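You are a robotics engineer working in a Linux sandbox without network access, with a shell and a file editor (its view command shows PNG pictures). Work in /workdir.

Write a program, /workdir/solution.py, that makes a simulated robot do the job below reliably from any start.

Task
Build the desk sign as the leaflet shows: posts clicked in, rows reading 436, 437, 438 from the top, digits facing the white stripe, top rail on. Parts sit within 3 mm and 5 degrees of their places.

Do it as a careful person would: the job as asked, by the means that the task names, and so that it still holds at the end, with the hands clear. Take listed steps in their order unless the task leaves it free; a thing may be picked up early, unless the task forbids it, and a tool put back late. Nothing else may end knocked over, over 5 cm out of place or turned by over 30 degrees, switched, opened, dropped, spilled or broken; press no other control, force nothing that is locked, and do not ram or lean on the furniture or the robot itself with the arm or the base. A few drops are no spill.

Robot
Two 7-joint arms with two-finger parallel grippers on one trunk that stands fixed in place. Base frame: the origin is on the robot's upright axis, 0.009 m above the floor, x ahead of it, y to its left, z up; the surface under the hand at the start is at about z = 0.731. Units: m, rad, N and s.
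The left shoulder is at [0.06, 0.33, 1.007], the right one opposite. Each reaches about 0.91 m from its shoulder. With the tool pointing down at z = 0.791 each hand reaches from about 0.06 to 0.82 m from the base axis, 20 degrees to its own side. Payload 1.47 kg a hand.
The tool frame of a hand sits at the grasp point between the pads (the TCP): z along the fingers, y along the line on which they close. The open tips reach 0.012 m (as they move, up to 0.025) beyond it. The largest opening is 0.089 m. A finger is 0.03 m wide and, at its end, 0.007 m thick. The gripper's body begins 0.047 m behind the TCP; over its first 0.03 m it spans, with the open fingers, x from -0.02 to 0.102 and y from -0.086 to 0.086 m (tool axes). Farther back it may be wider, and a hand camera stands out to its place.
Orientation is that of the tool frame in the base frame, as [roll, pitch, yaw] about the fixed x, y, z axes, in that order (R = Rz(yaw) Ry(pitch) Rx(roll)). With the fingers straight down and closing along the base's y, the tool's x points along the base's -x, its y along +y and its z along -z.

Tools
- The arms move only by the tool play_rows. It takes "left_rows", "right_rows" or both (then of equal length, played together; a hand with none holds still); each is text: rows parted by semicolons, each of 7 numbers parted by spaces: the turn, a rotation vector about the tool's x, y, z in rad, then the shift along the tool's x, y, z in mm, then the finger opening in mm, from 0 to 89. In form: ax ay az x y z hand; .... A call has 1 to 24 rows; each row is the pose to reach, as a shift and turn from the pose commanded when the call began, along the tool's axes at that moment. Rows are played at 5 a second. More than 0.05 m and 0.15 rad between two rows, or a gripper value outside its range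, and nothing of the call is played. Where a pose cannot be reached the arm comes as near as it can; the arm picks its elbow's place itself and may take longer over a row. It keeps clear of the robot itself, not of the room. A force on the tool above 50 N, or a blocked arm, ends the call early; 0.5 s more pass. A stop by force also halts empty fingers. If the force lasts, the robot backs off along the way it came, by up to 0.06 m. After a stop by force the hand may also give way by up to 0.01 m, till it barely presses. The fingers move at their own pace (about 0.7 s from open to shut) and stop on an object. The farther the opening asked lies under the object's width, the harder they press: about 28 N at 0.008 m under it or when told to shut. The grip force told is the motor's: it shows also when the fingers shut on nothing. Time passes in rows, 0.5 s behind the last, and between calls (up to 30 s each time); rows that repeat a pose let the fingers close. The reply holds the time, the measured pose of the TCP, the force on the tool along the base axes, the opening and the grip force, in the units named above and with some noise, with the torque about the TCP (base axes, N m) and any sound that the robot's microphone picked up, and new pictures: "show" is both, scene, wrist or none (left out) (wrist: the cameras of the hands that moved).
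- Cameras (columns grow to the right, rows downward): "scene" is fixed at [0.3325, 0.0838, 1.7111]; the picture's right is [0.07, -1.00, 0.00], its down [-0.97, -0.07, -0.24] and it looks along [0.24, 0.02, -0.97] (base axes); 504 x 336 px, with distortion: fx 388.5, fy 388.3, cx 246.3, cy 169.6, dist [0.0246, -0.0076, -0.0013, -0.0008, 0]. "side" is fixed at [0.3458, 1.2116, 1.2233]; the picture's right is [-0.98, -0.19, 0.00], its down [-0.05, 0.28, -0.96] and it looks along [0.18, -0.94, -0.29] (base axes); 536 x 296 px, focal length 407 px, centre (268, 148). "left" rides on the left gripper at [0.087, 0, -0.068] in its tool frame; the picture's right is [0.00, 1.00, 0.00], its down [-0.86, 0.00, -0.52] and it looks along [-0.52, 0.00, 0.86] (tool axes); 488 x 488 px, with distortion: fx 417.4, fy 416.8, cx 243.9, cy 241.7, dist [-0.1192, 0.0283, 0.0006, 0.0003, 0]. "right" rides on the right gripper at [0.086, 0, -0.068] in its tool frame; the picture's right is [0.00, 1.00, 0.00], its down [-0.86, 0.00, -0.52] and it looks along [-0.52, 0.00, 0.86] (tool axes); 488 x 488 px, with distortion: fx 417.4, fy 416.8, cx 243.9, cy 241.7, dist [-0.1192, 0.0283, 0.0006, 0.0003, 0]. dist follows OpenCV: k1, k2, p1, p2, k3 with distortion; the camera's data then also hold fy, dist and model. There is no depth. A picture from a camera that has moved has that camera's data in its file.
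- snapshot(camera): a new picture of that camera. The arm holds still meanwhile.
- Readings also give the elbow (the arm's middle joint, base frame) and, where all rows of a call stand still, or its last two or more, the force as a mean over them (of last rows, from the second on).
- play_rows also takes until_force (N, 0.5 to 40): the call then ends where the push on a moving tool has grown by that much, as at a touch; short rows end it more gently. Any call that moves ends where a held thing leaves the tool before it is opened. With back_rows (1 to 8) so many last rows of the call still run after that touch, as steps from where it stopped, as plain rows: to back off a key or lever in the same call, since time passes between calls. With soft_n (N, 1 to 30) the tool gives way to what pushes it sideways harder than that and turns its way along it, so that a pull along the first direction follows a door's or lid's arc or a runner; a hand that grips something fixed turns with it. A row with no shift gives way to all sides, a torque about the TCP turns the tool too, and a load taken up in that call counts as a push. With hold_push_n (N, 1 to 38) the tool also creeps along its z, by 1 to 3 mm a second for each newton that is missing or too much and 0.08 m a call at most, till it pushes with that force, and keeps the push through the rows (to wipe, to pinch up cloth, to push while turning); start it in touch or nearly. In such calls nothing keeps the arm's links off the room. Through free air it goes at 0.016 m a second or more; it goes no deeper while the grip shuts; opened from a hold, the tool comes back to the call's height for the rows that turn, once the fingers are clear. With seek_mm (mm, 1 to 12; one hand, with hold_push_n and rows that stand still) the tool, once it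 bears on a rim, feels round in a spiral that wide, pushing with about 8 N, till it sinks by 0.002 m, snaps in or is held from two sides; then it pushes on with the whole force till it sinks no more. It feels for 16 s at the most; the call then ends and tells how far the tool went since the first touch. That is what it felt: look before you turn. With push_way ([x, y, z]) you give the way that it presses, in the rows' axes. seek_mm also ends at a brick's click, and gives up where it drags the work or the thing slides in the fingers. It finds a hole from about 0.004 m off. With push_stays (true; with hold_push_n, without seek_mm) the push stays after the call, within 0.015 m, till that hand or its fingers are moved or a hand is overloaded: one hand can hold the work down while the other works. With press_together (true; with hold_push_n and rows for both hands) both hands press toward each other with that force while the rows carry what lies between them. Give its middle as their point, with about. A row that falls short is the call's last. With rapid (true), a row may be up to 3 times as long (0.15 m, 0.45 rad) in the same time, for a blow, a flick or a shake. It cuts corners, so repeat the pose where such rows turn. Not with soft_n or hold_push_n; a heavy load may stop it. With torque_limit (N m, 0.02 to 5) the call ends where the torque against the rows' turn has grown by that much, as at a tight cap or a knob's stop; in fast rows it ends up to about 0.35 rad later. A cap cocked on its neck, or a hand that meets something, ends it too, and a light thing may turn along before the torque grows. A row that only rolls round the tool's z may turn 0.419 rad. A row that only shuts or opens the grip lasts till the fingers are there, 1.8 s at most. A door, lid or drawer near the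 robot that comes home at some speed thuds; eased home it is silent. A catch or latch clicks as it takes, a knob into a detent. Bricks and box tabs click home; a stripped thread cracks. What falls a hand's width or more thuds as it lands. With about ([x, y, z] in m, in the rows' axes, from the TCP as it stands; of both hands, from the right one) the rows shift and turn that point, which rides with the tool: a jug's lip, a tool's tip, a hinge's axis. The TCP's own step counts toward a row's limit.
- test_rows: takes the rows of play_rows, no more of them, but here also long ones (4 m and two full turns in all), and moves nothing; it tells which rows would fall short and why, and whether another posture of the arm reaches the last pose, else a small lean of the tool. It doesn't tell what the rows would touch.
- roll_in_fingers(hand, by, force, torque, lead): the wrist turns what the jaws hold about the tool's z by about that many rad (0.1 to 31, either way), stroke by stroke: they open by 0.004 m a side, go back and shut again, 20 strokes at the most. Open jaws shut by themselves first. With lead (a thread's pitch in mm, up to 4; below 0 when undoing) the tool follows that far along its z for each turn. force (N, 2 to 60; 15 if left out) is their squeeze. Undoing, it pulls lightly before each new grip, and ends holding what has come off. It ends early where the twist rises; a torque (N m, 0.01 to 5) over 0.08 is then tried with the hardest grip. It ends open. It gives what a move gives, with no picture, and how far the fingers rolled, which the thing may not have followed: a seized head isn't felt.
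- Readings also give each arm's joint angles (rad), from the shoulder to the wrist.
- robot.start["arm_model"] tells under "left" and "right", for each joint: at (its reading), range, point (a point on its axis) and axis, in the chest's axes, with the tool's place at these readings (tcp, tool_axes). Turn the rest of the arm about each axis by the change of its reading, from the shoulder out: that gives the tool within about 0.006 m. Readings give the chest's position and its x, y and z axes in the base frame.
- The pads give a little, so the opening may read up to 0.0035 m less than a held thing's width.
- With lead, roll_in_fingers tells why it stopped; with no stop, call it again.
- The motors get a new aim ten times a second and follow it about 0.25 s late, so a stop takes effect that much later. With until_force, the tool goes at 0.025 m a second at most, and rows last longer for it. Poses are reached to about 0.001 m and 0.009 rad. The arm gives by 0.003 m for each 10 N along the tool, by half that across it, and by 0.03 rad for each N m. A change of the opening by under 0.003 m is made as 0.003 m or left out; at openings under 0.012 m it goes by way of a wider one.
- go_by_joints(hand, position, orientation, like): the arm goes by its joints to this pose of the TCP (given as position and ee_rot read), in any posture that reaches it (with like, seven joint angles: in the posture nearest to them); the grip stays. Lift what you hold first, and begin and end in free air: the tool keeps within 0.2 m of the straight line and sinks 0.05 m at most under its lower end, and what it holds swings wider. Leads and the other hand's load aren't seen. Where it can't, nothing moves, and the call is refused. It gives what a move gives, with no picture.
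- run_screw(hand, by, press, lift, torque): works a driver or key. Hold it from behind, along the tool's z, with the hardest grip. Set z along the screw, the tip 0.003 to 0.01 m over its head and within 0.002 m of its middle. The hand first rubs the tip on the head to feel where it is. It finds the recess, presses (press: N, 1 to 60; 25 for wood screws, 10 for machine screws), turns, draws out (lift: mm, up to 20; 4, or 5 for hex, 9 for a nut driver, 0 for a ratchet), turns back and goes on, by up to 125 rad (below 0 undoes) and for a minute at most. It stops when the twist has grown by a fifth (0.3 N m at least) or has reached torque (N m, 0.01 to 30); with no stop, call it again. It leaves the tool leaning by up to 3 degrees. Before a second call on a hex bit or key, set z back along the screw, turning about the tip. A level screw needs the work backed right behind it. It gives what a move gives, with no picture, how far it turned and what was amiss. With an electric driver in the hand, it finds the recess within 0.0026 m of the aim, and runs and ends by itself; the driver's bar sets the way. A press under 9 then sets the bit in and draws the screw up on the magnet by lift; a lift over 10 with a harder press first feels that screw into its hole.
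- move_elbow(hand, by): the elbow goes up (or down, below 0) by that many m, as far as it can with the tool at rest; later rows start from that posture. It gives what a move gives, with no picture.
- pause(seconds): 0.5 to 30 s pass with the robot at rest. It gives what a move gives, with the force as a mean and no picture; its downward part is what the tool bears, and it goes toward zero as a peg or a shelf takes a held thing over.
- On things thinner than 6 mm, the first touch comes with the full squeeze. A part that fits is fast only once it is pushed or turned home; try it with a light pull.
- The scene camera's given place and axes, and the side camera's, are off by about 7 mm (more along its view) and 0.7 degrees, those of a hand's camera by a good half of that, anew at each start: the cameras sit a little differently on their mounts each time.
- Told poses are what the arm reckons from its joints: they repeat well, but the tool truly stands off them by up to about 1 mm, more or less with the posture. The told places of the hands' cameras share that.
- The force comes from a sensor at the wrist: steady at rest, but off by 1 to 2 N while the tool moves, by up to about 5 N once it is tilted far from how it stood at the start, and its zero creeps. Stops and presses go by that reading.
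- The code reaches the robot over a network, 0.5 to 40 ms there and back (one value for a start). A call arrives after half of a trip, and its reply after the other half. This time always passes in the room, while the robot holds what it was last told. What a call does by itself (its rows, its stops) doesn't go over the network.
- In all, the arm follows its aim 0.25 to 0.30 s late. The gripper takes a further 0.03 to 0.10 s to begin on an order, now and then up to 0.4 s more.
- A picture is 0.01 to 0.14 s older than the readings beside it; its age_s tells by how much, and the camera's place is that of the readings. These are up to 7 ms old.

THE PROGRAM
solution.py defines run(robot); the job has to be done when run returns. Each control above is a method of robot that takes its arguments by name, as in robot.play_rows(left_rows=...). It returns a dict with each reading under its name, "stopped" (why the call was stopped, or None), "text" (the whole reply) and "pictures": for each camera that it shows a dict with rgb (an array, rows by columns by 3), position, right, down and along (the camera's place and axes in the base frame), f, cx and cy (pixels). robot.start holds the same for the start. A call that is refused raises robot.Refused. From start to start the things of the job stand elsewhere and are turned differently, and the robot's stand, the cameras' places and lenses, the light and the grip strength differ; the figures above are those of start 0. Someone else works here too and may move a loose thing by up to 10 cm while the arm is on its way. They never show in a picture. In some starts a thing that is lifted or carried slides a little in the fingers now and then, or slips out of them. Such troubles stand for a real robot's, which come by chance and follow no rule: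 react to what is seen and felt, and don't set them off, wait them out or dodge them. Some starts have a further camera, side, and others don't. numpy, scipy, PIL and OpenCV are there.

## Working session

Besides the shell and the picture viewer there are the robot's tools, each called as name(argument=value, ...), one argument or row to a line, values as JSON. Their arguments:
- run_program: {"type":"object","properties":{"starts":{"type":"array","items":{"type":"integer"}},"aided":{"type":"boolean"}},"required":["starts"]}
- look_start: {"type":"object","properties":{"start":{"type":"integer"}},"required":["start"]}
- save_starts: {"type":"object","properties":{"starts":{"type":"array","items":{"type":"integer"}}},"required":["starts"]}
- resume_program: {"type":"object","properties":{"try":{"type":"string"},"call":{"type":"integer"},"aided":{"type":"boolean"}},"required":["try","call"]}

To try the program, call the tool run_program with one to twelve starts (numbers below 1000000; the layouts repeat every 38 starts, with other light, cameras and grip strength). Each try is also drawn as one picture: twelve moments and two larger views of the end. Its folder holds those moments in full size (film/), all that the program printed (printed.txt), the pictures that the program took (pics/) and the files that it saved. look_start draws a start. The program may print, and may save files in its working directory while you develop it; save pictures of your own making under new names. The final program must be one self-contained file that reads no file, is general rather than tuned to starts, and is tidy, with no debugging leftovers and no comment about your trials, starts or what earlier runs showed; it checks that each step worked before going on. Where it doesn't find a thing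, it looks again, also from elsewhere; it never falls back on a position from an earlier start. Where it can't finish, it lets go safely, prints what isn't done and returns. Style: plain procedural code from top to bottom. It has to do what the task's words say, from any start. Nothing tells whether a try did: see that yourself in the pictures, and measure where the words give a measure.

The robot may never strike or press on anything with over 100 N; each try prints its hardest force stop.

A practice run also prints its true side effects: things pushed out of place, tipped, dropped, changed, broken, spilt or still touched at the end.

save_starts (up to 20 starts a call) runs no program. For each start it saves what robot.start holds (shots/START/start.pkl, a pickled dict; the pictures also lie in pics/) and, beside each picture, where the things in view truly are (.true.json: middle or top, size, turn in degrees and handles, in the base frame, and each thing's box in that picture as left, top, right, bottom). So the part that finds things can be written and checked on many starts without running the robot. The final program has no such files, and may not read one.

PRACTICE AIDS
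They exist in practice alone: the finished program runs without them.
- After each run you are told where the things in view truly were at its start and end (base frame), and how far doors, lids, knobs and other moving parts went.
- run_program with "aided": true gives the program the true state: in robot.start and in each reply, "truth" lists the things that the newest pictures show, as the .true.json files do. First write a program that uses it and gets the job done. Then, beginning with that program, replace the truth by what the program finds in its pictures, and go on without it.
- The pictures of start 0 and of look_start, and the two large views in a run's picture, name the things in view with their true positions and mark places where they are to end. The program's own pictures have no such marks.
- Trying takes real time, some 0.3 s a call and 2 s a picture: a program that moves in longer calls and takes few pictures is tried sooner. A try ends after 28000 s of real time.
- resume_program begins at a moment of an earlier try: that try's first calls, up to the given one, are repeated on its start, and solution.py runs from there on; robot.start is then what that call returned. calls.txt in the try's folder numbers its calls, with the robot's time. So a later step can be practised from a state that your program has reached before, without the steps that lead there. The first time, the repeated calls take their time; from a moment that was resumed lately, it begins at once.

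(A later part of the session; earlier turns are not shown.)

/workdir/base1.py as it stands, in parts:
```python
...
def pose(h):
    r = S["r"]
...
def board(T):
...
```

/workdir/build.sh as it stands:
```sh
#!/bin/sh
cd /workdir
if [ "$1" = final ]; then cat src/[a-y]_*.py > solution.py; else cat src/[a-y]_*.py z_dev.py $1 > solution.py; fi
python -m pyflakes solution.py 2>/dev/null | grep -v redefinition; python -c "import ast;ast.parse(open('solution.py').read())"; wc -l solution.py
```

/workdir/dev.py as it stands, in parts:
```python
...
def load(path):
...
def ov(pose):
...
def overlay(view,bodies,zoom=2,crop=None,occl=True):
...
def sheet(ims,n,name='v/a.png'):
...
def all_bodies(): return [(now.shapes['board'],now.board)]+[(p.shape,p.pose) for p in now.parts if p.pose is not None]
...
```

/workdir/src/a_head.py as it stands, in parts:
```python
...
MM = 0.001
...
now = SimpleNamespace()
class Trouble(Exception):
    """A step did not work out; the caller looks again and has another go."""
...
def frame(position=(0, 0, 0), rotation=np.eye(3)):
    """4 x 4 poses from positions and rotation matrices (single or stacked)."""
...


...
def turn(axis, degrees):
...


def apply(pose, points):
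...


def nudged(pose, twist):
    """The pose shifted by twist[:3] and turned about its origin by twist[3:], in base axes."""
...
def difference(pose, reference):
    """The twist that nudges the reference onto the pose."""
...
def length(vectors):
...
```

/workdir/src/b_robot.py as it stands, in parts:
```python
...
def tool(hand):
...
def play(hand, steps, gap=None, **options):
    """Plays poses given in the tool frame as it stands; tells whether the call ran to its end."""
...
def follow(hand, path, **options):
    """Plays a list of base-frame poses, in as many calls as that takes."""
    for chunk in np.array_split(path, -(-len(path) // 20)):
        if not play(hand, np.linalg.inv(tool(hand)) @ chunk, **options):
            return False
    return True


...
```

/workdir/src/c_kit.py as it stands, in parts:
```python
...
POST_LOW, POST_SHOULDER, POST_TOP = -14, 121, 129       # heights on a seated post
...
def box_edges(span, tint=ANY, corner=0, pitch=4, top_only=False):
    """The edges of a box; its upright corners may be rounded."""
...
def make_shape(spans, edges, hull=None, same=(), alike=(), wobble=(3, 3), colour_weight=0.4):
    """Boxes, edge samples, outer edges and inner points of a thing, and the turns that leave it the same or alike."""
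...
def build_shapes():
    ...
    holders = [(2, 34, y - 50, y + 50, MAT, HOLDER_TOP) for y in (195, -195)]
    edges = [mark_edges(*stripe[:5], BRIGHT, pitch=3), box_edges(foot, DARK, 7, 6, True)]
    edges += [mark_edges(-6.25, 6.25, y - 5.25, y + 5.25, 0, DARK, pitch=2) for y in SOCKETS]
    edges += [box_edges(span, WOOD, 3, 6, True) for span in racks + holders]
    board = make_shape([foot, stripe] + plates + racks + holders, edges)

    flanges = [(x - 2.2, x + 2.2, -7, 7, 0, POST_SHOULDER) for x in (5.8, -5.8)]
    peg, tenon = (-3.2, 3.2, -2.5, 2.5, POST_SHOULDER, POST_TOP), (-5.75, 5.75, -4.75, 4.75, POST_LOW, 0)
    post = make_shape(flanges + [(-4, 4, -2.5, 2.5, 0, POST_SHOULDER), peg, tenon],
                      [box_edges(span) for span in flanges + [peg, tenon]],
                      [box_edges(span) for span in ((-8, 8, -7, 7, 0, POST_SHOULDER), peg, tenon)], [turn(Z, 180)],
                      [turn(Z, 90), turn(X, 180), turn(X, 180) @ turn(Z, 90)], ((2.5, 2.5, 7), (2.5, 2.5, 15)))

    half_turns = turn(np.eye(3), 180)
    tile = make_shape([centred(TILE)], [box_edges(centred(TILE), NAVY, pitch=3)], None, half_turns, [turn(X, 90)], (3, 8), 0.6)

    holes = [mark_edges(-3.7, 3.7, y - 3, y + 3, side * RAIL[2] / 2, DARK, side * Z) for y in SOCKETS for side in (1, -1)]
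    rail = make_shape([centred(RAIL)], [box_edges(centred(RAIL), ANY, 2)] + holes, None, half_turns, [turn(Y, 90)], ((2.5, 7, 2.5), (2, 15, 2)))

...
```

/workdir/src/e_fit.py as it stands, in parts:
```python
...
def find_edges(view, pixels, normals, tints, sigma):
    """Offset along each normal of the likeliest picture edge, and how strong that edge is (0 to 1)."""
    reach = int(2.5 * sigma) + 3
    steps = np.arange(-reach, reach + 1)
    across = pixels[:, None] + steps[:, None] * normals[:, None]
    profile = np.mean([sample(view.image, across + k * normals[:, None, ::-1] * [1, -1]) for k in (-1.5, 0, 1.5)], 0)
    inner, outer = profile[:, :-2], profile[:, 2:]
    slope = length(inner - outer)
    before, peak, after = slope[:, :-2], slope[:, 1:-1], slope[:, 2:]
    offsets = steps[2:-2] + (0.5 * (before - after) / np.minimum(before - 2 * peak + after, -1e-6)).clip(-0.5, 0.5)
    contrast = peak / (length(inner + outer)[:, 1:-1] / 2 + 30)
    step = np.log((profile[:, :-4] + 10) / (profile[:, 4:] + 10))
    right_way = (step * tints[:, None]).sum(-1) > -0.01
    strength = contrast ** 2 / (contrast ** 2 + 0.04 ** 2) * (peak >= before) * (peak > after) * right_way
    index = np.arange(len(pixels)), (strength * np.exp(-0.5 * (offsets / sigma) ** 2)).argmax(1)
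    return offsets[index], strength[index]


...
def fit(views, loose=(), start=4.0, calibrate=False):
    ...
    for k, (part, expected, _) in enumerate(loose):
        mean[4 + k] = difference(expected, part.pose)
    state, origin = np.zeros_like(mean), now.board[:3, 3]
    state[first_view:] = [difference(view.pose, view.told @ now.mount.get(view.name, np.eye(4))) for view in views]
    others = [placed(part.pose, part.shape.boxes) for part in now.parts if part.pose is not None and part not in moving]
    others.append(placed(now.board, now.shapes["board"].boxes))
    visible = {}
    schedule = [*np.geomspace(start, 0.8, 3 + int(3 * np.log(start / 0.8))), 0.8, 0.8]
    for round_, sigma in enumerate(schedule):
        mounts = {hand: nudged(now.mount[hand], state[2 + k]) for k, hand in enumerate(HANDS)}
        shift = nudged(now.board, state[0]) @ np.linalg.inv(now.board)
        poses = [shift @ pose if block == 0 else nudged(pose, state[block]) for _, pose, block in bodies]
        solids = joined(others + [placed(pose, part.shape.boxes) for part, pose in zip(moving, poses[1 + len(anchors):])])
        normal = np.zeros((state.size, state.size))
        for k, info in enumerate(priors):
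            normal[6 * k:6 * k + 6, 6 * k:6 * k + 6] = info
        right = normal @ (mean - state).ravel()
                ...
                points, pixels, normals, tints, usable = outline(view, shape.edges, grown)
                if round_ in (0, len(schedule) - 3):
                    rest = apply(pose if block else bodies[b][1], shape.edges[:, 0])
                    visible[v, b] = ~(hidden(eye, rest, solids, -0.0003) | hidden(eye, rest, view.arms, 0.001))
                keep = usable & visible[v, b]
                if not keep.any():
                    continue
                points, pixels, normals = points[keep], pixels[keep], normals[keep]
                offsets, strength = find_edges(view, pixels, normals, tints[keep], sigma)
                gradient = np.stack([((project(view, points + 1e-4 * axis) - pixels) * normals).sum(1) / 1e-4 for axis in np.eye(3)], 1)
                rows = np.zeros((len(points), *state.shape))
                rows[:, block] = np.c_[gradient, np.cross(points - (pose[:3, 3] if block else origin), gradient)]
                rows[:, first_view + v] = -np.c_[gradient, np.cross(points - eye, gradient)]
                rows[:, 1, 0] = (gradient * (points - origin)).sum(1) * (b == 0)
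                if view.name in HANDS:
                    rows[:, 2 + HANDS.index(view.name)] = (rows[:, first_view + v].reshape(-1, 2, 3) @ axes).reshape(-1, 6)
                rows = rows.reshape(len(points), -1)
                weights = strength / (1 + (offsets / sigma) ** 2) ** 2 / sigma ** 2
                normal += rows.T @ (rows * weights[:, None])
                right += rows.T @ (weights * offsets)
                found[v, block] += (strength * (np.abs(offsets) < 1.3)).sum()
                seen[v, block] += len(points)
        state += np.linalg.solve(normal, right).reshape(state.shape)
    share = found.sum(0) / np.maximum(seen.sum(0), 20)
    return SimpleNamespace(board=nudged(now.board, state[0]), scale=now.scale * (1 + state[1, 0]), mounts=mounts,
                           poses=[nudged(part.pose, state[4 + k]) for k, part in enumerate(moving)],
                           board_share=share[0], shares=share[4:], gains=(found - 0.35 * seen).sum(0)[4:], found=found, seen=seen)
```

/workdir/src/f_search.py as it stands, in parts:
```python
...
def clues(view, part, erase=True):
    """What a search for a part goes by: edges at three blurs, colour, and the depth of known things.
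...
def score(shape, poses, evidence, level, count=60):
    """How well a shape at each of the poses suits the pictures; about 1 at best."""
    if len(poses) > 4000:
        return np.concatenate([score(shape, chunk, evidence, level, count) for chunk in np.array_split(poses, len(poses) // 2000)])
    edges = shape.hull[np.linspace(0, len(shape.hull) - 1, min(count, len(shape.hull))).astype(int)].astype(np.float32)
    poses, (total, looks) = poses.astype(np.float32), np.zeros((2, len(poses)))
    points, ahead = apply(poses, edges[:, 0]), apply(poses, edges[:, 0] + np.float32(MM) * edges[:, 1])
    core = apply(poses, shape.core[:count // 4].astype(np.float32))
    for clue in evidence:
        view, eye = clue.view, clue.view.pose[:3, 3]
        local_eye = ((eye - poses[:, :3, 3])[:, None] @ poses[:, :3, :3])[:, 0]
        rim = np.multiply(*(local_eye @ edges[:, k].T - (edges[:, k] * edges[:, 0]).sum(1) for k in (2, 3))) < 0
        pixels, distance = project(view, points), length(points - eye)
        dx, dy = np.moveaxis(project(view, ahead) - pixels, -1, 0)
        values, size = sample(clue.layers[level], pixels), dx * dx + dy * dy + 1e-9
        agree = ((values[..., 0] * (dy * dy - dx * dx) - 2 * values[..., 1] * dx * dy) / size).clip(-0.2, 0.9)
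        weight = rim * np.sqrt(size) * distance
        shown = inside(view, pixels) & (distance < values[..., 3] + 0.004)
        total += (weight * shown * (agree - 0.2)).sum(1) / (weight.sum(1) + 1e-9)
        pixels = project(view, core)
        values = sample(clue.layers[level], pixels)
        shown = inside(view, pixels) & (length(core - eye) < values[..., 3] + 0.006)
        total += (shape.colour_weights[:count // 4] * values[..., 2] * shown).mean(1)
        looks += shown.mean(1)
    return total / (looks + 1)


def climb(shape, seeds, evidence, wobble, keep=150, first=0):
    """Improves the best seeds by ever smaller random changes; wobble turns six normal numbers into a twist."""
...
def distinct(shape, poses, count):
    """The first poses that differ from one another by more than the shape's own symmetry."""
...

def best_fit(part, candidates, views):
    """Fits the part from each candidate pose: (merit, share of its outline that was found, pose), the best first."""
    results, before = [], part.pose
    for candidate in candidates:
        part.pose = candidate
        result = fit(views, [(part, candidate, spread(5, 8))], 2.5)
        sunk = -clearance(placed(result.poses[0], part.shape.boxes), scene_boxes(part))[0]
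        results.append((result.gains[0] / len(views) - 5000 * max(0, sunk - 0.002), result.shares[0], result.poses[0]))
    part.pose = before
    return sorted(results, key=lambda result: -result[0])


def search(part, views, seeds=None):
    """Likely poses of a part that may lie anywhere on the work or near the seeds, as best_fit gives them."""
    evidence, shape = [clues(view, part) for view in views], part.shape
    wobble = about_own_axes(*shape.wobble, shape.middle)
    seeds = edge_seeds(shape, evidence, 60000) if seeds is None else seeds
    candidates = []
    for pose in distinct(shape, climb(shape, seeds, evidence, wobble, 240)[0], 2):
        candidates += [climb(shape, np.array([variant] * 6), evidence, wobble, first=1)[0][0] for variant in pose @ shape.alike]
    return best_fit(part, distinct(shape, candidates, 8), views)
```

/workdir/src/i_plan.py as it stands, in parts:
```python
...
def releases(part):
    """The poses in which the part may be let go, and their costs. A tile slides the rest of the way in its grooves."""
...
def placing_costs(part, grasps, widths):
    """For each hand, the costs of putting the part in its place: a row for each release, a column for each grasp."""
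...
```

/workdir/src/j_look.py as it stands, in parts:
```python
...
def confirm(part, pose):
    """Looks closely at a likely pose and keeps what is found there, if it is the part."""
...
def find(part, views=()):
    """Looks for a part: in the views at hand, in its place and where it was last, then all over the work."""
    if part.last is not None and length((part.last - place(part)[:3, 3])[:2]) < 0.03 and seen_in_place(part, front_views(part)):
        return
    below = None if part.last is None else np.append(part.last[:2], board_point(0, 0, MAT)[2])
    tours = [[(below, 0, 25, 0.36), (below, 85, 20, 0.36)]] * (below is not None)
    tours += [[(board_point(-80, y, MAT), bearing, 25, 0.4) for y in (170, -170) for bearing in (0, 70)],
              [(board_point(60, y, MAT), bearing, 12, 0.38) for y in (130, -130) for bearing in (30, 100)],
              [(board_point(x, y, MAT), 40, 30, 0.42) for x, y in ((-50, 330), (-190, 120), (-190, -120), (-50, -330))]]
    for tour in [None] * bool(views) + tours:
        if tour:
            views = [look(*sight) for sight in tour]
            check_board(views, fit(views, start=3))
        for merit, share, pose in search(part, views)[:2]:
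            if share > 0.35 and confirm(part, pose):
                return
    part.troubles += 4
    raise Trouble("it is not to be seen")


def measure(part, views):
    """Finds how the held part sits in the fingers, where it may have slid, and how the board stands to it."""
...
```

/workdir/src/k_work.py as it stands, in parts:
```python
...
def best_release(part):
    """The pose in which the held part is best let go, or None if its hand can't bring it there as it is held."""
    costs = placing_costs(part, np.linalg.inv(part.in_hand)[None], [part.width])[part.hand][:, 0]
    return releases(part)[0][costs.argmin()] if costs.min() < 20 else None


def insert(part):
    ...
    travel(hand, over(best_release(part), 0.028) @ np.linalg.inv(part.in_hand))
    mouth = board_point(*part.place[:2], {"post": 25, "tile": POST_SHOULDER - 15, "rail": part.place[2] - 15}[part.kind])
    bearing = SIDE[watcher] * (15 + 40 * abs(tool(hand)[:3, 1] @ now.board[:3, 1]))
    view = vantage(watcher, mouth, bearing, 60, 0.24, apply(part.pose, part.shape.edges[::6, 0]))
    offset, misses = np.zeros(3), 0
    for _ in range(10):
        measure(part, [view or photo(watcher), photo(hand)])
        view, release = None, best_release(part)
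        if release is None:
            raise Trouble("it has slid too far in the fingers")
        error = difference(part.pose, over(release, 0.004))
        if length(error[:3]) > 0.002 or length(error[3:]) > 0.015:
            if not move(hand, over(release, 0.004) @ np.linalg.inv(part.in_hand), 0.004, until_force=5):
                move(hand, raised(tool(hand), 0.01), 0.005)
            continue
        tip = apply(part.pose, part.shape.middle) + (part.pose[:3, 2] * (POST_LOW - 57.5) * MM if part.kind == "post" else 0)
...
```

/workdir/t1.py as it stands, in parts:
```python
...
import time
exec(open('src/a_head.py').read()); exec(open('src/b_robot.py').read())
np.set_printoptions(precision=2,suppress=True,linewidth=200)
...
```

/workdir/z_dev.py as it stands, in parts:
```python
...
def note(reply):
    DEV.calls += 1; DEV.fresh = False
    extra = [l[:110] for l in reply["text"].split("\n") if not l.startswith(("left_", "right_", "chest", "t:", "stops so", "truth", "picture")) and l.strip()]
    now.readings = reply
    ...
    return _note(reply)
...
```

```bash
cd /workdir && cut -c1-330 runs/013_start38/log.txt | head -70
```

```text
   4.0 c2  >survey 
   4.0 c2   >sight_board 
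   6.2 c4    reply ["left joints allow a turn about the tool's z of: [2.269, -6.283]"] [-0.2  0.   0.1] [0.  0.2 0.1]
   8.9 c5    reply ["left joints allow a turn about the tool's z of: [1.92, -5.236]"] [-0.8  0.6  0.4] [ 0.   0.4 -0.1]
  10.1 c6    reply ["left joints allow a turn about the tool's z of: [0.698, -5.411]"] [-0.6  0.5  0.4] [-0.2  0.2 -0.2]
  11.3 c8    reply ["left joints allow a turn about the tool's z of: [1.92, -5.236]"] [-0.8  0.2  0.6] [ 0.1  0.2 -0.1]
  14.1 c9    reply ["left joints allow a turn about the tool's z of: [2.269, -6.283]"] [-0.1  0.   0.1] [ 0.2  0.  -0.1]
  15.1 c10    reply ["left joints allow a turn about the tool's z of: [2.269, -6.283]"] [0.2 0.4 0.5] [0.1 0.1 0.1]
  17.5 c11    reply ["right joints allow a turn about the tool's z of: [6.283, -2.269]"] [0.2 0.  0.3] [ 0.  -0.1 -0.2]
  21.0 c12    reply ["right joints allow a turn about the tool's z of: [5.236, -0.873]"] [0.2 0.  0.2] [ 0.1 -0.4  0.2]
  22.2 c13    reply ["right joints allow a turn about the tool's z of: [5.411, -0.873]"] [ 0.2 -0.2  0. ] [ 0.  -0.2 -0.8]
  23.2 c15    reply ["right joints allow a turn about the tool's z of: [5.236, -0.873]"] [0.2 0.  0.1] [ 0.2 -0.1 -0.5]
  26.9 c16    reply ["right joints allow a turn about the tool's z of: [6.283, -2.269]"] [ 0.1 -0.4  0.4] [ 0.2  0.  -0.2]
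  28.1 c17    reply ["right joints allow a turn about the tool's z of: [6.283, -2.269]"] [ 0.1 -0.5  0.4] [0.1 0.  0.1]
  28.1 c17   <calibrate [88. 86.] cpu 0.1
  33.2 c18   reply ["left joints allow a turn about the tool's z of: [2.793, -4.363]"] [-0.5  0.2  0.1] [0.  0.  0.1]
  36.2 c19   reply ["left joints allow a turn about the tool's z of: [2.443, -3.665]"] [-0.5  0.4  0.2] [ 0.1 -0.1 -0.2]
  37.4 c20   reply ["left joints allow a turn about the tool's z of: [2.269, -4.014]"] [-0.7  0.   0. ] [-0.2 -0.3 -0.1]
  43.2 c22   reply ["left joints allow a turn about the tool's z of: [1.396, -5.236]"] [ 0.  -0.6  0.4] [ 0.  -0.1 -0.2]
  49.0 c24   reply ["left joints allow a turn about the tool's z of: [2.443, -4.189]"] [-0.4 -0.2 -0.2] [ 0.1  0.  -0.1]
  53.6 c25   reply ["left joints allow a turn about the tool's z of: [3.491, -2.967]"] [-0.6 -0.1 -0.1] [ 0.  -0.1 -0.1]
  57.9 c26   reply ["left joints allow a turn about the tool's z of: [4.538, -1.92]"] [-0.4 -0.5 -0.1] [ 0.1  0.2 -0.2]
  62.3 c27   reply ["left joints allow a turn about the tool's z of: [5.585, -0.873]"] [-0.6 -0.1  0. ] [ 0.2  0.  -0.2]
  64.4 c29   reply ["left joints allow a turn about the tool's z of: [5.585, -0.698]"] [-0.4 -0.1  0.1] [-0.1  0.  -0.3]
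  66.4 c30   reply ["left joints allow a turn about the tool's z of: [6.283, -0.175]"] [-0.8 -0.1 -0.3] [ 0.2 -0.1  0. ]
  67.5 c31   reply ["left joints allow a turn about the tool's z of: [6.283, -0.349]"] [-0.7 -0.2  0.6] [ 0.1 -0.2 -0.1]
  72.0 c33   reply ["left joints allow a turn about the tool's z of: [5.236, -0.873]"] [-0.1 -0.6 -0.1] [ 0.2  0.  -0.3]
  73.2 c35   reply ["left joints allow a turn about the tool's z of: [5.236, -0.873]"] [-0.1 -0.6  0.2] [ 0.   0.1 -0.3]
  77.5 c36   reply ["left joints allow a turn about the tool's z of: [4.189, -2.967]"] [-0.2 -0.4  0.2] [ 0.1  0.2 -0.1]
  81.9 c37   reply ["left joints allow a turn about the tool's z of: [2.269, -6.283]"] [-0.1 -0.3  0.1] [ 0.1  0.  -0.3]
  82.7 c38   reply ["left joints allow a turn about the tool's z of: [2.269, -6.283]"] [-0.3 -0.9 -0.1] [-0.1 -0.1 -0.1]
  82.7 c38   step left [-370.5  300.5  330. ] [-0.3 -0.9 -0.1]
  87.7 c40   reply ["right joints allow a turn about the tool's z of: [4.538, -3.142]"] [-0.2 -0.5  0. ] [-0.2  0.  -0.3]
  90.4 c41   reply ["right joints allow a turn about the tool's z of: [2.967, -4.189]"] [-0.4 -0.3  0.2] [0.1 0.  0. ]
  91.6 c42   reply ["right joints allow a turn about the tool's z of: [2.967, -4.189]"] [-0.2 -0.4  0.3] [-0.1  0.1 -0.2]
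  97.1 c44   reply ["right joints allow a turn about the tool's z of: [4.363, -2.269]"] [-0.4 -0.6  0.4] [0.3 0.1 0.2]
 102.7 c46   reply ["right joints allow a turn about the tool's z of: [2.967, -3.84]"] [-0.3 -0.6  0.3] [ 0.1  0.  -0.2]
 107.1 c47   reply ["right joints allow a turn about the tool's z of: [1.745, -5.061]"] [-0.1 -0.5  0.1] [ 0.   0.  -0.1]
 111.5 c48   reply ["right joints allow a turn about the tool's z of: [0.873, -6.283]"] [ 0.  -0.3  0. ] [ 0.1  0.2 -0.3]
 116.9 c50   reply ["right joints allow a turn about the tool's z of: [1.92, -5.411]"] [-0.2 -0.3  0.4] [ 0.   0.1 -0.1]
 121.0 c51   reply ["right joints allow a turn about the tool's z of: [2.443, -4.363]"] [ 0.  -0.2  0.4] [0.1 0.1 0. ]
 125.2 c52   reply ["right joints allow a turn about the tool's z of: [3.316, -2.793]"] [-0.1 -0.5  0.1] [ 0.2  0.2 -0.2]
 129.2 c53   reply ["right joints allow a turn about the tool's z of: [4.189, -1.745]"] [ 0.  -0.5  0.2] [ 0.2  0.1 -0.4]
 133.1 c54   reply ["right joints allow a turn about the tool's z of: [5.236, -0.873]"] [ 0.2 -0.6  0.2] [ 0.2  0.3 -0.1]
 137.9 c56   reply ["right joints allow a turn about the tool's z of: [5.411, -0.698]"] [ 0.  -0.5 -0.4] [-0.3 -0.1 -0.8]
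 139.2 c58   reply ["right joints allow a turn about the tool's z of: [5.236, -0.873]"] [ 0.  -0.4 -0.4] [-0.1 -0.6 -0.4]
 142.3 c59   reply ["right joints allow a turn about the tool's z of: [6.283, -2.269]"] [ 0.1 -0.8  0.2] [ 0.3  0.  -0.2]
 143.8 c60   <calibrate [88. 86. 94. 95. 98. 91. 95. 97.] cpu 0.2
 143.8 c60   <calibrate [88. 86. 94. 95. 98. 91. 95. 97. 92. 89. 92. 90.] cpu 0.3
 143.8 c60  <survey d001 board [659.7  99.  761.5] scale 0.956 mounts [array([ 1.3,  0.8,  0.6,  0.9, -0.1, -2.7]), array([ 0.8,  4.9, -3.4, -0.6,  1. , -5. ])] digits ['2', '4', '3', '3', '8', '3', '6', '4', '5', '7', '4'] leaflet [array([130.9,  68.4, -29.7,   1. ,  30. ,  -3.7])] cpu 15.0
 143.8 c60  >find rail
 143.8 c60   >search d002
 143.8 c60   <search [(-39, 0.0, array([-143.,  -11.,  -32., -180.,   -1.,   -6.])), (-63, 0.0, array([-141.,  -12.,  -34., -127.,   -1., -127.]))] cpu 4.9
 151.4 c61   reply ["left joints allow a turn about the tool's z of: [2.269, -6.283]"] [ 0.3 -0.4  0.3] [0.1 0.  0. ]
 151.4 c61   step left [-375.2  303.7  337.2] [ 0.3 -0.4  0.3]
 153.5 c62   reply ["left joints allow a turn about the tool's z of: [1.92, -5.411]"] [-0.5  0.  -0.2] [ 0.  -0.2 -0.1]
 154.7 c63   reply ["left joints allow a turn about the tool's z of: [1.745, -5.585]"] [-0.3  0.   0.3] [-0.1 -0.1 -0.1]
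 158.1 c65   reply ["left joints allow a turn about the tool's z of: [2.618, -4.887]"] [-0.6  0.1  0.4] [ 0.   0.  -0.2]
 159.2 c67   reply ["left joints allow a turn about the tool's z of: [2.793, -4.712]"] [-0.5  0.1  0.4] [ 0.  -0.2 -0.3]
 162.4 c68   reply ["left joints allow a turn about the tool's z of: [2.269, -5.236]"] [-0.4  0.5  0.4] [ 0.1  0.  -0.1]
 165.6 c69   reply ["left joints allow a turn about the tool's z of: [2.269, -6.283]"] [ 0.3 -0.5 -0.1] [ 0.   0.1 -0.1]
 166.6 c70   reply ["right joints allow a turn about the tool's z of: [6.283, -2.269]"] [ 0.3 -0.7  0. ] [ 0.1  0.  -0.6]
 166.6 c70   step right [-334.4 -535.6  343.7] [ 0.1  0.  -0.6]
 169.6 c71   reply ["right joints allow a turn about the tool's z of: [5.411, -0.524]"] [ 0.4 -0.5  0.4] [ 0.1 -0.3 -0.1]
 170.7 c72   reply ["right joints allow a turn about the tool's z of: [5.411, -0.524]"] [ 0.2 -0.4  0.2] [-0.1 -0.3  0. ]
 174.8 c74   reply ["right joints allow a turn about the tool's z of: [5.236, -0.698]"] [ 0.1 -0.7  0. ] [-0.2 -0.8 -0.6]
 174.8 c75   >search d003
 174.8 c75   <search [(-35, 0.0, array([-141.,  -15.,  -30., -180.,   -1.,    5.])), (-46, 0.51, array([-141.,  -21.,  -27.,   -1.,   -6.,    1.])), (-56, 0.0, array([-139.,  -16.,  -32.,   -1.,   97.,    1.]))] cpu 5.1
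 181.7 c76   reply ["right joints allow a turn about the tool's z of: [5.061, -0.873]"] [ 0.1 -0.9  0.2] [-0.2 -0.5 -0.6]
 184.8 c77   reply ["right joints allow a turn about the tool's z of: [6.283, -2.269]"] [-0.1 -0.8  0.5] [-0.1  0.2 -0.1]
```

```bash
cd /workdir && sed -i 's/"truth", "picture"))/"truth", "picture", "left joints", "right joints"))/' z_dev.py && grep -v "joints allow" runs/013_start38/log.txt | cut -c1-300 | sed -n '14,100p'
```

```text
 174.8 c75   <search [(-35, 0.0, array([-141.,  -15.,  -30., -180.,   -1.,    5.])), (-46, 0.51, array([-141.,  -21.,  -27.,   -1.,   -6.,    1.])), (-56, 0.0, array([-139.,  -16.,  -32.,   -1.,   97.,    1.]))] cpu 5.1
 201.3 c84   >search d004
 201.3 c84   <search [(22, 0.49, array([-144.,  -18.,  -10.,   -1.,   62.,    1.])), (13, 0.61, array([-142.,  -20.,  -17.,   -1.,  162.,   -0.])), (1, 0.42, array([-145.,  -18.,  -14.,   -1.,  159.,    0.]))] cpu 1.3
 217.2 c93   step left [-374.7  303.3  329.9] [ 0.3 -0.7  0.7]
 225.1 c98   >search d005
 225.1 c98   <search [(10, 0.52, array([-147.,  -13.,  -10.,   84.,    1., -158.])), (4, 0.48, array([-144.,  -15.,  -11.,  158.,    1.,  -84.])), (0, 0.48, array([-143.,  -15.,  -10., -157.,   -1.,   83.]))] cpu 5.2
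 258.8 c108   >search d006
 258.8 c108   <search [(113, 0.96, array([-145.,  -17.,  -14., -180.,   -1.,    1.])), (18, 0.48, array([-144.,  -20.,   -9.,  154.,    1.,  -92.])), (12, 0.45, array([-145.,  -18.,  -12., -176.,   -1.,  -35.]))] cpu 1.3
 258.8 c108  <find [-145.3  -17.1  -13.7 -180.    -1.5    0.8] known False est-true [-0.5 -0.  -0.1] tilt 0 cpu 21.6
 258.8 c108  <rank_grasps [(1.8, 'left', array([  0.,  -0., -23.]), [0.0, 0.0, 1.0], [0.0, -1.0, 0.0])] cpu 1.0
 258.8 c108  >install ==== post 2
 258.8 c108   <rank_grasps [(1.2, 'left', array([  0.,   0., 107.]), [0.0, -0.0, -1.0], [0.0, 1.0, -0.0])] cpu 0.4
 269.2 c113   >close_in left look [86.7] [ 17.7 157.9  -7.3   0.   -0.   -0.3] est-true [-0.3 -0.2 -0.8] tilt 0
 273.8 c115    <slide_to True left [-0.2 -0.4  0.2  4.8  0.6  4. ] F [ 0.1 -0.4  0.6] cpu 0.0
 274.8 c116   <close_in width 15.6 of 15.3 cpu 0.0
 286.8 c122   <measure d007 moved [ 0.1  0.  -0.7  0.1 -0.3 -0.5] at [-0.3 23.8 42.3 -0.4 -0.1  0.7] fits [(118, 0.88, 0.96), (-4, 0.33, 0.95), (-1, 0.35, 0.93)] est-true [ 0.5  0.  -0.1] tilt 0 cpu 0.6
 289.6 c125   <measure d008 moved [-0.2  0.2 -0.2  0.  -0.2 -0.4] at [-0.2 23.9 17.  -0.1 -0.1  0.6] fits [(112, 0.86, 0.95), (-21, 0.28, 0.94), (-32, 0.24, 0.94)] est-true [-0.1 -0.3 -0.4] tilt 0 cpu 0.6
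 292.9 c126   <slide_to True left [-1.   0.2 -3.4 -1.1 -1.9 -0. ] F [-1.1  0.3  5.3] cpu 0.0
 297.5 c130   <seen_in_place d009 True [ 0.3 24.1  1.1 -0.1  0.   0.2] [91.2] est-true [ 0.4 -0.1 -0.4] tilt 0 cpu 0.4
 297.5 c130   >press 
 309.3 c136    <slide_to False left [-0.5  0.3 -5.  -1.9 -0.4 -0.5] F [ 0.1 -0.2  0.9] cpu 0.0
 310.1 c137    step left [  0.4  23.8 149.5] [ 0.2 -0.1  4.7]
 310.8 c138    step left [  0.5  23.7 149.4] [ 0.5 -0.4  8.7]
 311.6 c139    step left [  1.4  23.4 149.3] [ 0.4 -0.3 12.3]
 312.4 c140    step left [  1.   23.2 149.2] [ 0.3 -0.4 15.8]
 313.1 c141    step left [  1.2  23.  149.2] [ 0.4 -0.5 18.3]
 313.9 c142    step left [  0.8  23.5 149.1] [ 0.5 -0.2 22.2]
 314.7 c143    step left [  0.9  23.6 149. ] [ 0.6 -0.5 26.2]
 315.4 c144    step left [ -0.2  24.4 148.2] [-2.1  0.8 29.7]
 317.4 c145   <press left clicked True cpu 0.2
 317.4 c147   <seen_in_place d010 True [ 0.2 23.9 -0.1 -0.1 -0.1  0.4] [93.5] est-true [ 0.2 -0.3 -0.5] tilt 0 cpu 0.4
 317.4 c147  <install est-true [ 0.1 -0.4 -0.5] tilt 0 cpu 3.5
 317.4 c147  >install ==== post 1
 317.4 c147   <rank_grasps [(1.2, 'left', array([  0.,   0., 107.]), [0.0, -0.0, -1.0], [0.0, 1.0, -0.0])] cpu 0.4
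 324.6 c150   step left [  1.8  24.  240.8] [ 0.5 -0.3  0.7]
 331.9 c154   >close_in left look [87.5] [ 17.3 215.1  -7.6  -0.2  -0.1  -0.1] est-true [-0.3 -1.1 -1. ] tilt 0
 336.9 c156    <slide_to True left [ 0.3  0.8  0.3 -3.7 -5.3  1. ] F [ 0.5 -0.5  0.5] cpu 0.0
 337.9 c157   <close_in width 15.3 of 15.3 cpu 0.0
 353.9 c164   <measure d011 moved [-0.2  0.   0.5  0.1  0.   0.2] at [  0.5  71.7  40.9  -0.7   0.2 179.8] fits [(100, 0.71, 0.9), (-2, 0.34, 0.9), (10, 0.4, 0.9)] est-true [ 0.7 -0.4 -1.5] tilt 1 cpu 0.7
 356.4 c167   <measure d012 moved [0.3 0.1 0.4 0.1 0.2 0.2] at [  0.2  71.6  17.7   0.    0.6 179.7] fits [(72, 0.67, 0.89), (3, 0.36, 0.89), (2, 0.36, 0.89)] est-true [-0.2 -0.3 -1.8] tilt 0 cpu 0.7
 363.3 c171   <measure d013 moved [ 0.1 -0.3 -0.3  0.2 -0.3  0.1] at [-1.  72.2 18.4 -0.2  0.3 48. ] fits [(125, 0.8, 0.92), (73, 0.61, 0.92), (94, 0.67, 0.92)] est-true [-0.3 -0.8 -2. ] tilt 0 cpu 0.6
 368.6 c174   <measure d014 moved [ 0.4  0.1  0.8 -0.1  0.5 -0.1] at [   0.4   71.4   16.5   -0.    -0.8 -179.9] fits [(75, 0.69, 0.9), (-1, 0.35, 0.9), (4, 0.37, 0.9)] est-true [-0.1 -0.4 -2. ] tilt 0 cpu 0.6
 375.9 c178   <measure d015 moved [-0.2 -0.2 -2.9  0.3 -0.4 -0.7] at [-0.7 71.6 19.7 -0.4  0.3  1. ] fits [(101, 0.71, 0.91), (17, 0.44, 0.92), (123, 0.8, 0.91)] est-true [-0.  -0.1  0.2] tilt 0 cpu 0.6
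 379.2 c179   !install post 1 is not in
Traceback (most recent call last):
  File "solution.py", line 1658, in run
    try: _run(robot)
         ~~~~^^^^^^^
  File "solution.py", line 1569, in run
    park(hand)
    ~~~~^^^^^^
  File "solution.py", line 332, in park
    travel(hand, parking(hand))
    ~~~~~~^^^^^^^^^^^^^^^^^^^^^
  File "solution.py", line 305, in travel
    raise Trouble("no free way for the %s hand" % hand)
<run_path>.Trouble: no free way for the left hand
 379.2 c179  end
```

```bash
cd /workdir && cat > t9.py <<'E'
exec(open('dev.py').read())
D,V,part=load('runs/013_start38/d002')
true=now.board@frame(np.array([-145.3,-17.1,-13.7])*MM)@turn(Z,0.8)
ev=[clues(v,part) for v in V]
res=search(part,V)
for p in [true]+[r[2] for r in res]: print(ov(p),[score(part.shape,p[None],ev,l,200)[0].round(2) for l in(0,1,2)],[score(part.shape,p[None],[e],2,200)[0].round(2) for e in ev])
part.pose=true
ims=[overlay(v,[(part.shape,true)],1) for v in V[:2]]+[np.dstack([c.layers[2][...,2]*127+128]*3).clip(0,255).astype(np.uint8)[::-1,::-1] for c in ev[:1]]
D,V,part=load('runs/013_start38/d012')
ims+=[overlay(v,all_bodies(),1) for v in V]
ims+=[overlay(V[0],[],3,(160,160,322,322))]
sheet(ims,3)
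E
python t9.py
```

```text
[-145.3  -17.1  -13.7    0.     0.     0.8] [np.float64(0.69), np.float64(0.63), np.float64(0.6)] [np.float64(0.38), np.float64(0.4), np.float64(0.35), np.float64(0.38)]
[-143.39  -10.94  -31.61 -179.51   -1.23   -6.37] [np.float64(1.33), np.float64(1.14), np.float64(1.07)] [np.float64(0.31), np.float64(0.35), np.float64(0.26), np.float64(0.3)]
[-140.61  -11.64  -34.21 -127.31   -1.41 -126.68] [np.float64(1.01), np.float64(1.02), np.float64(1.0)] [np.float64(0.33), np.float64(0.34), np.float64(0.27), np.float64(0.29)]
```

View /workdir/v/a.png

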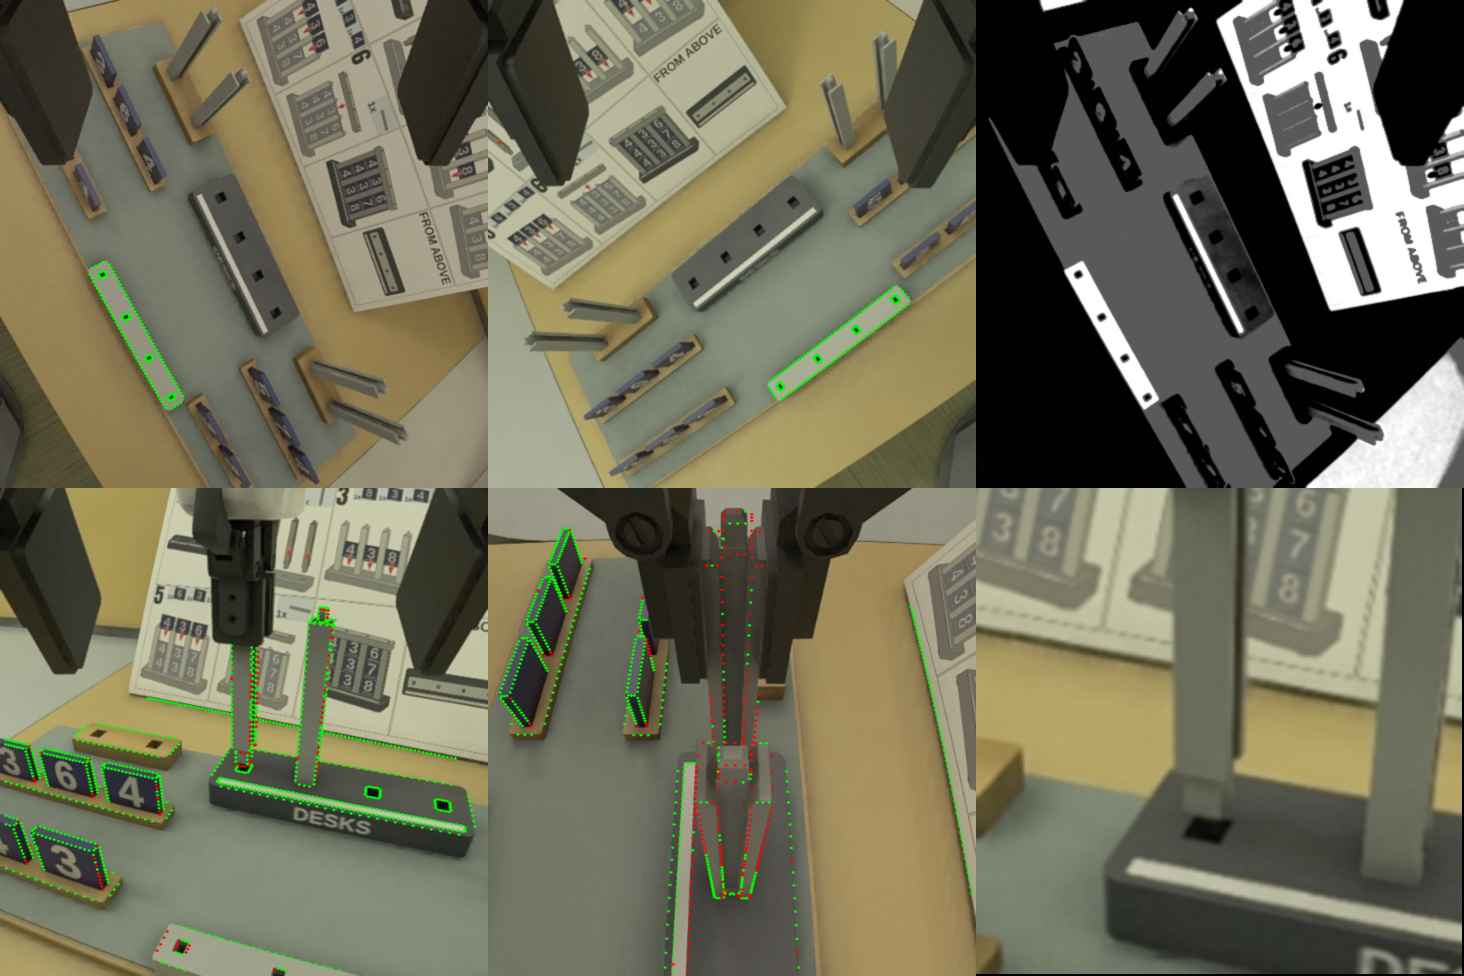

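```bash
cd /workdir && cat > ed.py <<'E'
def sub(p,a,b,n=1):
    p='/workdir/'+p; s=open(p).read(); assert s.count(a)==n,(p,a,s.count(a)); open(p,'w').write(s.replace(a,b))
E
python - <<'E'
from ed import sub
p='src/f_search.py'
sub(p,'''        total += (weight * shown * (agree - 0.2)).sum(1) / (weight.sum(1) + 1e-9)
''','''        weight *= shown / (weight.sum(1, keepdims=True) + 1e-9)
        total += (weight * (agree - 0.2)).sum(1)
''')
sub(p,"looks += shown.mean(1)","looks += np.maximum(shown.mean(1), weight.sum(1))")
p='src/e_fit.py'
sub(p,"reach = int(2.5 * sigma) + 3","reach = int(2.5 * np.max(sigma)) + 3")
sub(p,"np.exp(-0.5 * (offsets / sigma) ** 2)).argmax(1)","np.exp(-0.5 * (offsets / np.reshape(sigma, (-1, 1))) ** 2)).argmax(1)")
sub(p,"for round_, sigma in enumerate(schedule):","for round_, blur in enumerate(schedule):")
sub(p,'''                offsets, strength = find_edges(view, pixels, normals, tints[keep], sigma)
''','''                nearness = np.maximum(1, 0.2 / length(points - eye))
                sigma = blur * nearness
                offsets, strength = find_edges(view, pixels, normals, tints[keep], sigma)
''')
sub(p,"(np.abs(offsets) < 1.3)).sum()","(np.abs(offsets) < 1.3 * nearness)).sum()")
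p='src/c_kit.py'
sub(p,'''    post = make_shape(flanges + [(-4, 4, -2.5, 2.5, 0, POST_SHOULDER), peg, tenon],
                      [box_edges(span) for span in flanges + [peg, tenon]],
''','''    sharp = np.concatenate([box_edges(span) for span in flanges])
    sharp = sharp[(np.abs(sharp[:, 0, 0]) > 5.5) | (sharp[:, 0, 2] < POST_SHOULDER - 5)]       # the grooves flare at the top
    ends = [box_edges(np.add(span, (0, 0, 0, 0, 0.6, -0.6)), pitch=2) for span in (peg, tenon)]
    post = make_shape(flanges + [(-4, 4, -2.5, 2.5, 0, POST_SHOULDER), peg, tenon],
                      [sharp, ends[0][ends[0][:, 0, 2] > POST_SHOULDER + 1], ends[1][ends[1][:, 0, 2] < -1]],
''')
p='src/k_work.py'
sub(p,'''    costs = placing_costs(part, np.linalg.inv(part.in_hand)[None], [part.width])[part.hand][:, 0]
    return releases(part)[0][costs.argmin()] if costs.min() < 20 else None
''','''    poses, costs = releases(part)[0], placing_costs(part, np.linalg.inv(part.in_hand)[None], [part.width])[part.hand][:, 0]
    return poses[np.argmin(costs + 0.5 * length(difference(poses, part.pose)[:, 3:]))] if costs.min() < 20 else None
''')
sub(p,'''        if release is None:
            raise Trouble("it has slid too far in the fingers")
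        error = difference(part.pose, over(release, 0.004))
''','''        error = None if release is None else difference(part.pose, over(release, 0.004))
        if release is None or length(error[3:]) > 0.5:
            raise Trouble("it sits otherwise in the fingers than was planned")
''')
p='src/b_robot.py'
sub(p,'''    """Plays a list of base-frame poses, in as many calls as that takes."""
    for chunk in np.array_split(path, -(-len(path) // 20)):
        if not play(hand, np.linalg.inv(tool(hand)) @ chunk, **options):
''','''    """Plays a list of base-frame poses, in as many calls as that takes; it ends where the hand is stopped or falls short."""
    for chunk in np.array_split(path, -(-len(path) // 24)):
        if not play(hand, np.linalg.inv(tool(hand)) @ chunk, **options) or length(difference(chunk[-1], tool(hand))[3:]) > 0.1:
''')
E
cat > t9.py <<'E'
exec(open('dev.py').read())
def refresh():
    build_shapes()
    for p in now.parts: p.shape=now.shapes[p.kind]
for n in (2,3,4,5,6):
    D,V,part=load('runs/013_start38/d%03d'%n)
    print([(round(m), round(float(s), 2), ov(p).round()) for m, s, p in search(part,V,D['seeds'])[:3]])
_fit=fit
def fit(*a,**k):
    r=_fit(*a,**k); F.append(r); return r
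for n in (7,8,11,12,13,14,15):
    D,V,part=load('runs/013_start38/d%03d'%n); refresh(); F=[]
    measure(part,V); c=apply(part.pose,part.shape.middle); t=min([t for t in D['truth'].values() if 'post' in t['name']],key=lambda t:length(t['centre']-c))
    print(n,ov(part.pose),(c-t['centre'])*1000,[(round(f.gains[0]),f.shares[0].round(2),(f.found/f.seen.clip(1))[:,[0,4]].round(2).tolist()) for f in F[:1]],[round(f.gains[0]) for f in F])
    if n==12: ims=[overlay(v,all_bodies(),2,(100,100,388,488)) for v in V]
sheet(ims,2)
E
python t9.py
```

```text
[(90, 0.99, array([-146.,  -17.,  -13.,   -0.,    0., -179.])), (90, 0.84, array([-147.,  -17.,  -13.,  -15.,   -0., -178.])), (13, 0.42, array([-148.,  -14.,   -6.,   51.,    1., -172.]))]
[(91, 0.95, array([-146.,  -17.,  -13.,   -3.,   -0., -179.])), (90, 0.95, array([-146.,  -17.,  -13.,   -3.,   -0., -179.])), (17, 0.47, array([-147.,  -19.,   -4.,  179.,    2.,   19.]))]
[(23, 0.52, array([-145.,  -17.,  -13.,   -2.,  168.,    0.])), (21, 0.49, array([-144.,  -18.,   -9.,   -1.,   62.,    1.])), (4, 0.37, array([-146.,  -20.,  -11.,   -1.,  152.,    0.]))]
[(52, 0.96, array([-145.,  -17.,  -13.,    1.,   -0., -179.])), (-2, 0.54, array([-145.,  -20.,   -7.,  156.,    7.,   84.])), (-7, 0.46, array([-142.,  -17.,   -9.,  -83.,   -7., -158.]))]
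[(113, 0.96, array([-145.,  -17.,  -14., -180.,   -1.,    1.])), (18, 0.48, array([-144.,  -20.,   -9.,  154.,    1.,  -92.]))]
7 [-0.35 23.8  42.35 -0.33 -0.09  0.46] [ 0.47  0.01 -0.11] [(129, np.float64(0.95), [[0.99, 0.97], [0.94, 0.93]])] [129, 6, 1]
8 [-0.18 23.96 17.25  0.06 -0.06  0.5 ] [-0.17 -0.34 -0.21] [(126, np.float64(0.94), [[0.99, 0.94], [0.91, 0.94]])] [126, -3, -7]
11 [   0.52   71.56   42.23    0.82   -0.41 -180.  ] [ 0.64 -0.42 -0.22] [(123, np.float64(0.81), [[0.92, 0.74], [0.9, 0.87]])] [123, 1, -7]
12 [  0.31  71.62  19.64  -0.09   0.5  179.81] [-0.2  -0.3   0.19] [(100, np.float64(0.82), [[0.92, 0.76], [0.9, 0.93]])] [100, 27, -6]
13 [-1.03 72.25 19.98 -0.13  0.3  48.25] [-0.38 -0.7  -0.46] [(147, np.float64(0.89), [[0.93, 0.84], [0.92, 0.94]])] [147, 82, 145]
14 [   0.6    71.56   18.89    0.26   -0.4  -179.97] [-0.08 -0.36  0.46] [(100, np.float64(0.81), [[0.91, 0.74], [0.91, 0.92]])] [100, 7, 8]
15 [-0.72 71.58 19.52 -0.29  0.26  0.35] [-0.17 -0.14  0.1 ] [(115, np.float64(0.77), [[0.92, 0.68], [0.94, 0.85]])] [115, 134]
```

View /workdir/v/a.png

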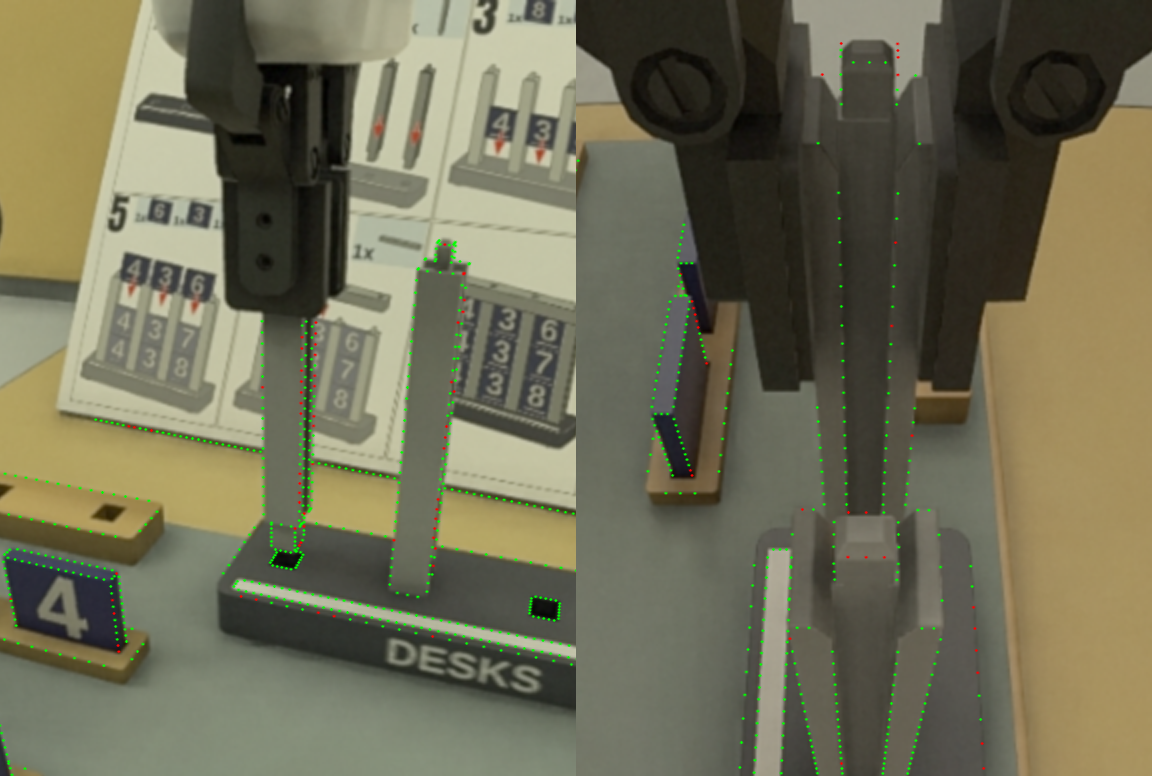

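```bash
cd /workdir && python - <<'E'
from ed import sub
p='src/f_search.py'
sub(p,'''def best_fit(part, candidates, views):''','''def levelled(shape, pose):
    """The pose turned about the shape's middle till its most nearly upright axis is upright."""
    axis = pose[:3, np.abs(pose[2, :3]).argmax()]
    middle = pose @ frame(shape.middle)
    return nudged(middle, np.r_[0, 0, 0, np.cross(axis * np.sign(axis[2]), Z)]) @ frame(-shape.middle)


def best_fit(part, candidates, views):''')
sub(p,'''        candidates += [climb(shape, np.array([variant] * 6), evidence, wobble, first=1)[0][0] for variant in pose @ shape.alike]
    return best_fit(part, distinct(shape, candidates, 8), views)
''','''        for variant in pose @ shape.alike:
            candidates += [climb(shape, np.array([variant] * 6), evidence, wobble, first=1)[0][0]]
    candidates = list(distinct(shape, candidates, 8))
    return best_fit(part, candidates + [levelled(shape, pose) for pose in candidates], views)
''')
sub('src/j_look.py','''        for merit, share, pose in search(part, views)[:2]:
            if share > 0.35 and confirm(part, pose):
                return
''','''        likely = [pose for merit, share, pose in search(part, views) if merit > 0]
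        if any(confirm(part, pose) for pose in likely[:1] + [pose for pose in likely if length((pose - likely[0])[:3, 3]) > 0.03][:1]):
            return
''')
E
python t9.py | head -5; ./build.sh
```

```text
[(90, 0.99, array([-146.,  -17.,  -13.,   -1.,    0., -179.])), (90, 0.99, array([-146.,  -17.,  -13.,   -1.,    0., -179.])), (90, 0.99, array([-146.,  -17.,  -13.,   -2.,    0., -179.]))]
[(91, 0.95, array([-146.,  -17.,  -13.,   -3.,   -0., -179.])), (91, 0.95, array([-146.,  -17.,  -13.,   -3.,   -0., -179.])), (91, 0.95, array([-146.,  -17.,  -13.,   -3.,   -0., -179.]))]
[(105, 0.97, array([-145.,  -17.,  -14.,    1., -179.,   -0.])), (81, 0.83, array([-145.,  -18.,  -14.,    1., -180.,    0.])), (23, 0.52, array([-145.,  -17.,  -13.,   -2.,  168.,    0.]))]
[(54, 0.98, array([-145.,  -17.,  -13.,    1.,   -0., -179.])), (52, 0.96, array([-145.,  -17.,  -13.,    1.,   -0., -179.])), (-2, 0.54, array([-145.,  -20.,   -7.,  156.,    7.,   84.]))]
[(113, 0.96, array([-145.,  -17.,  -14., -180.,   -1.,    1.])), (113, 0.96, array([-145.,  -17.,  -14., -180.,   -1.,    1.])), (18, 0.48, array([-144.,  -20.,   -9.,  154.,    1.,  -92.]))]
1676 solution.py
```

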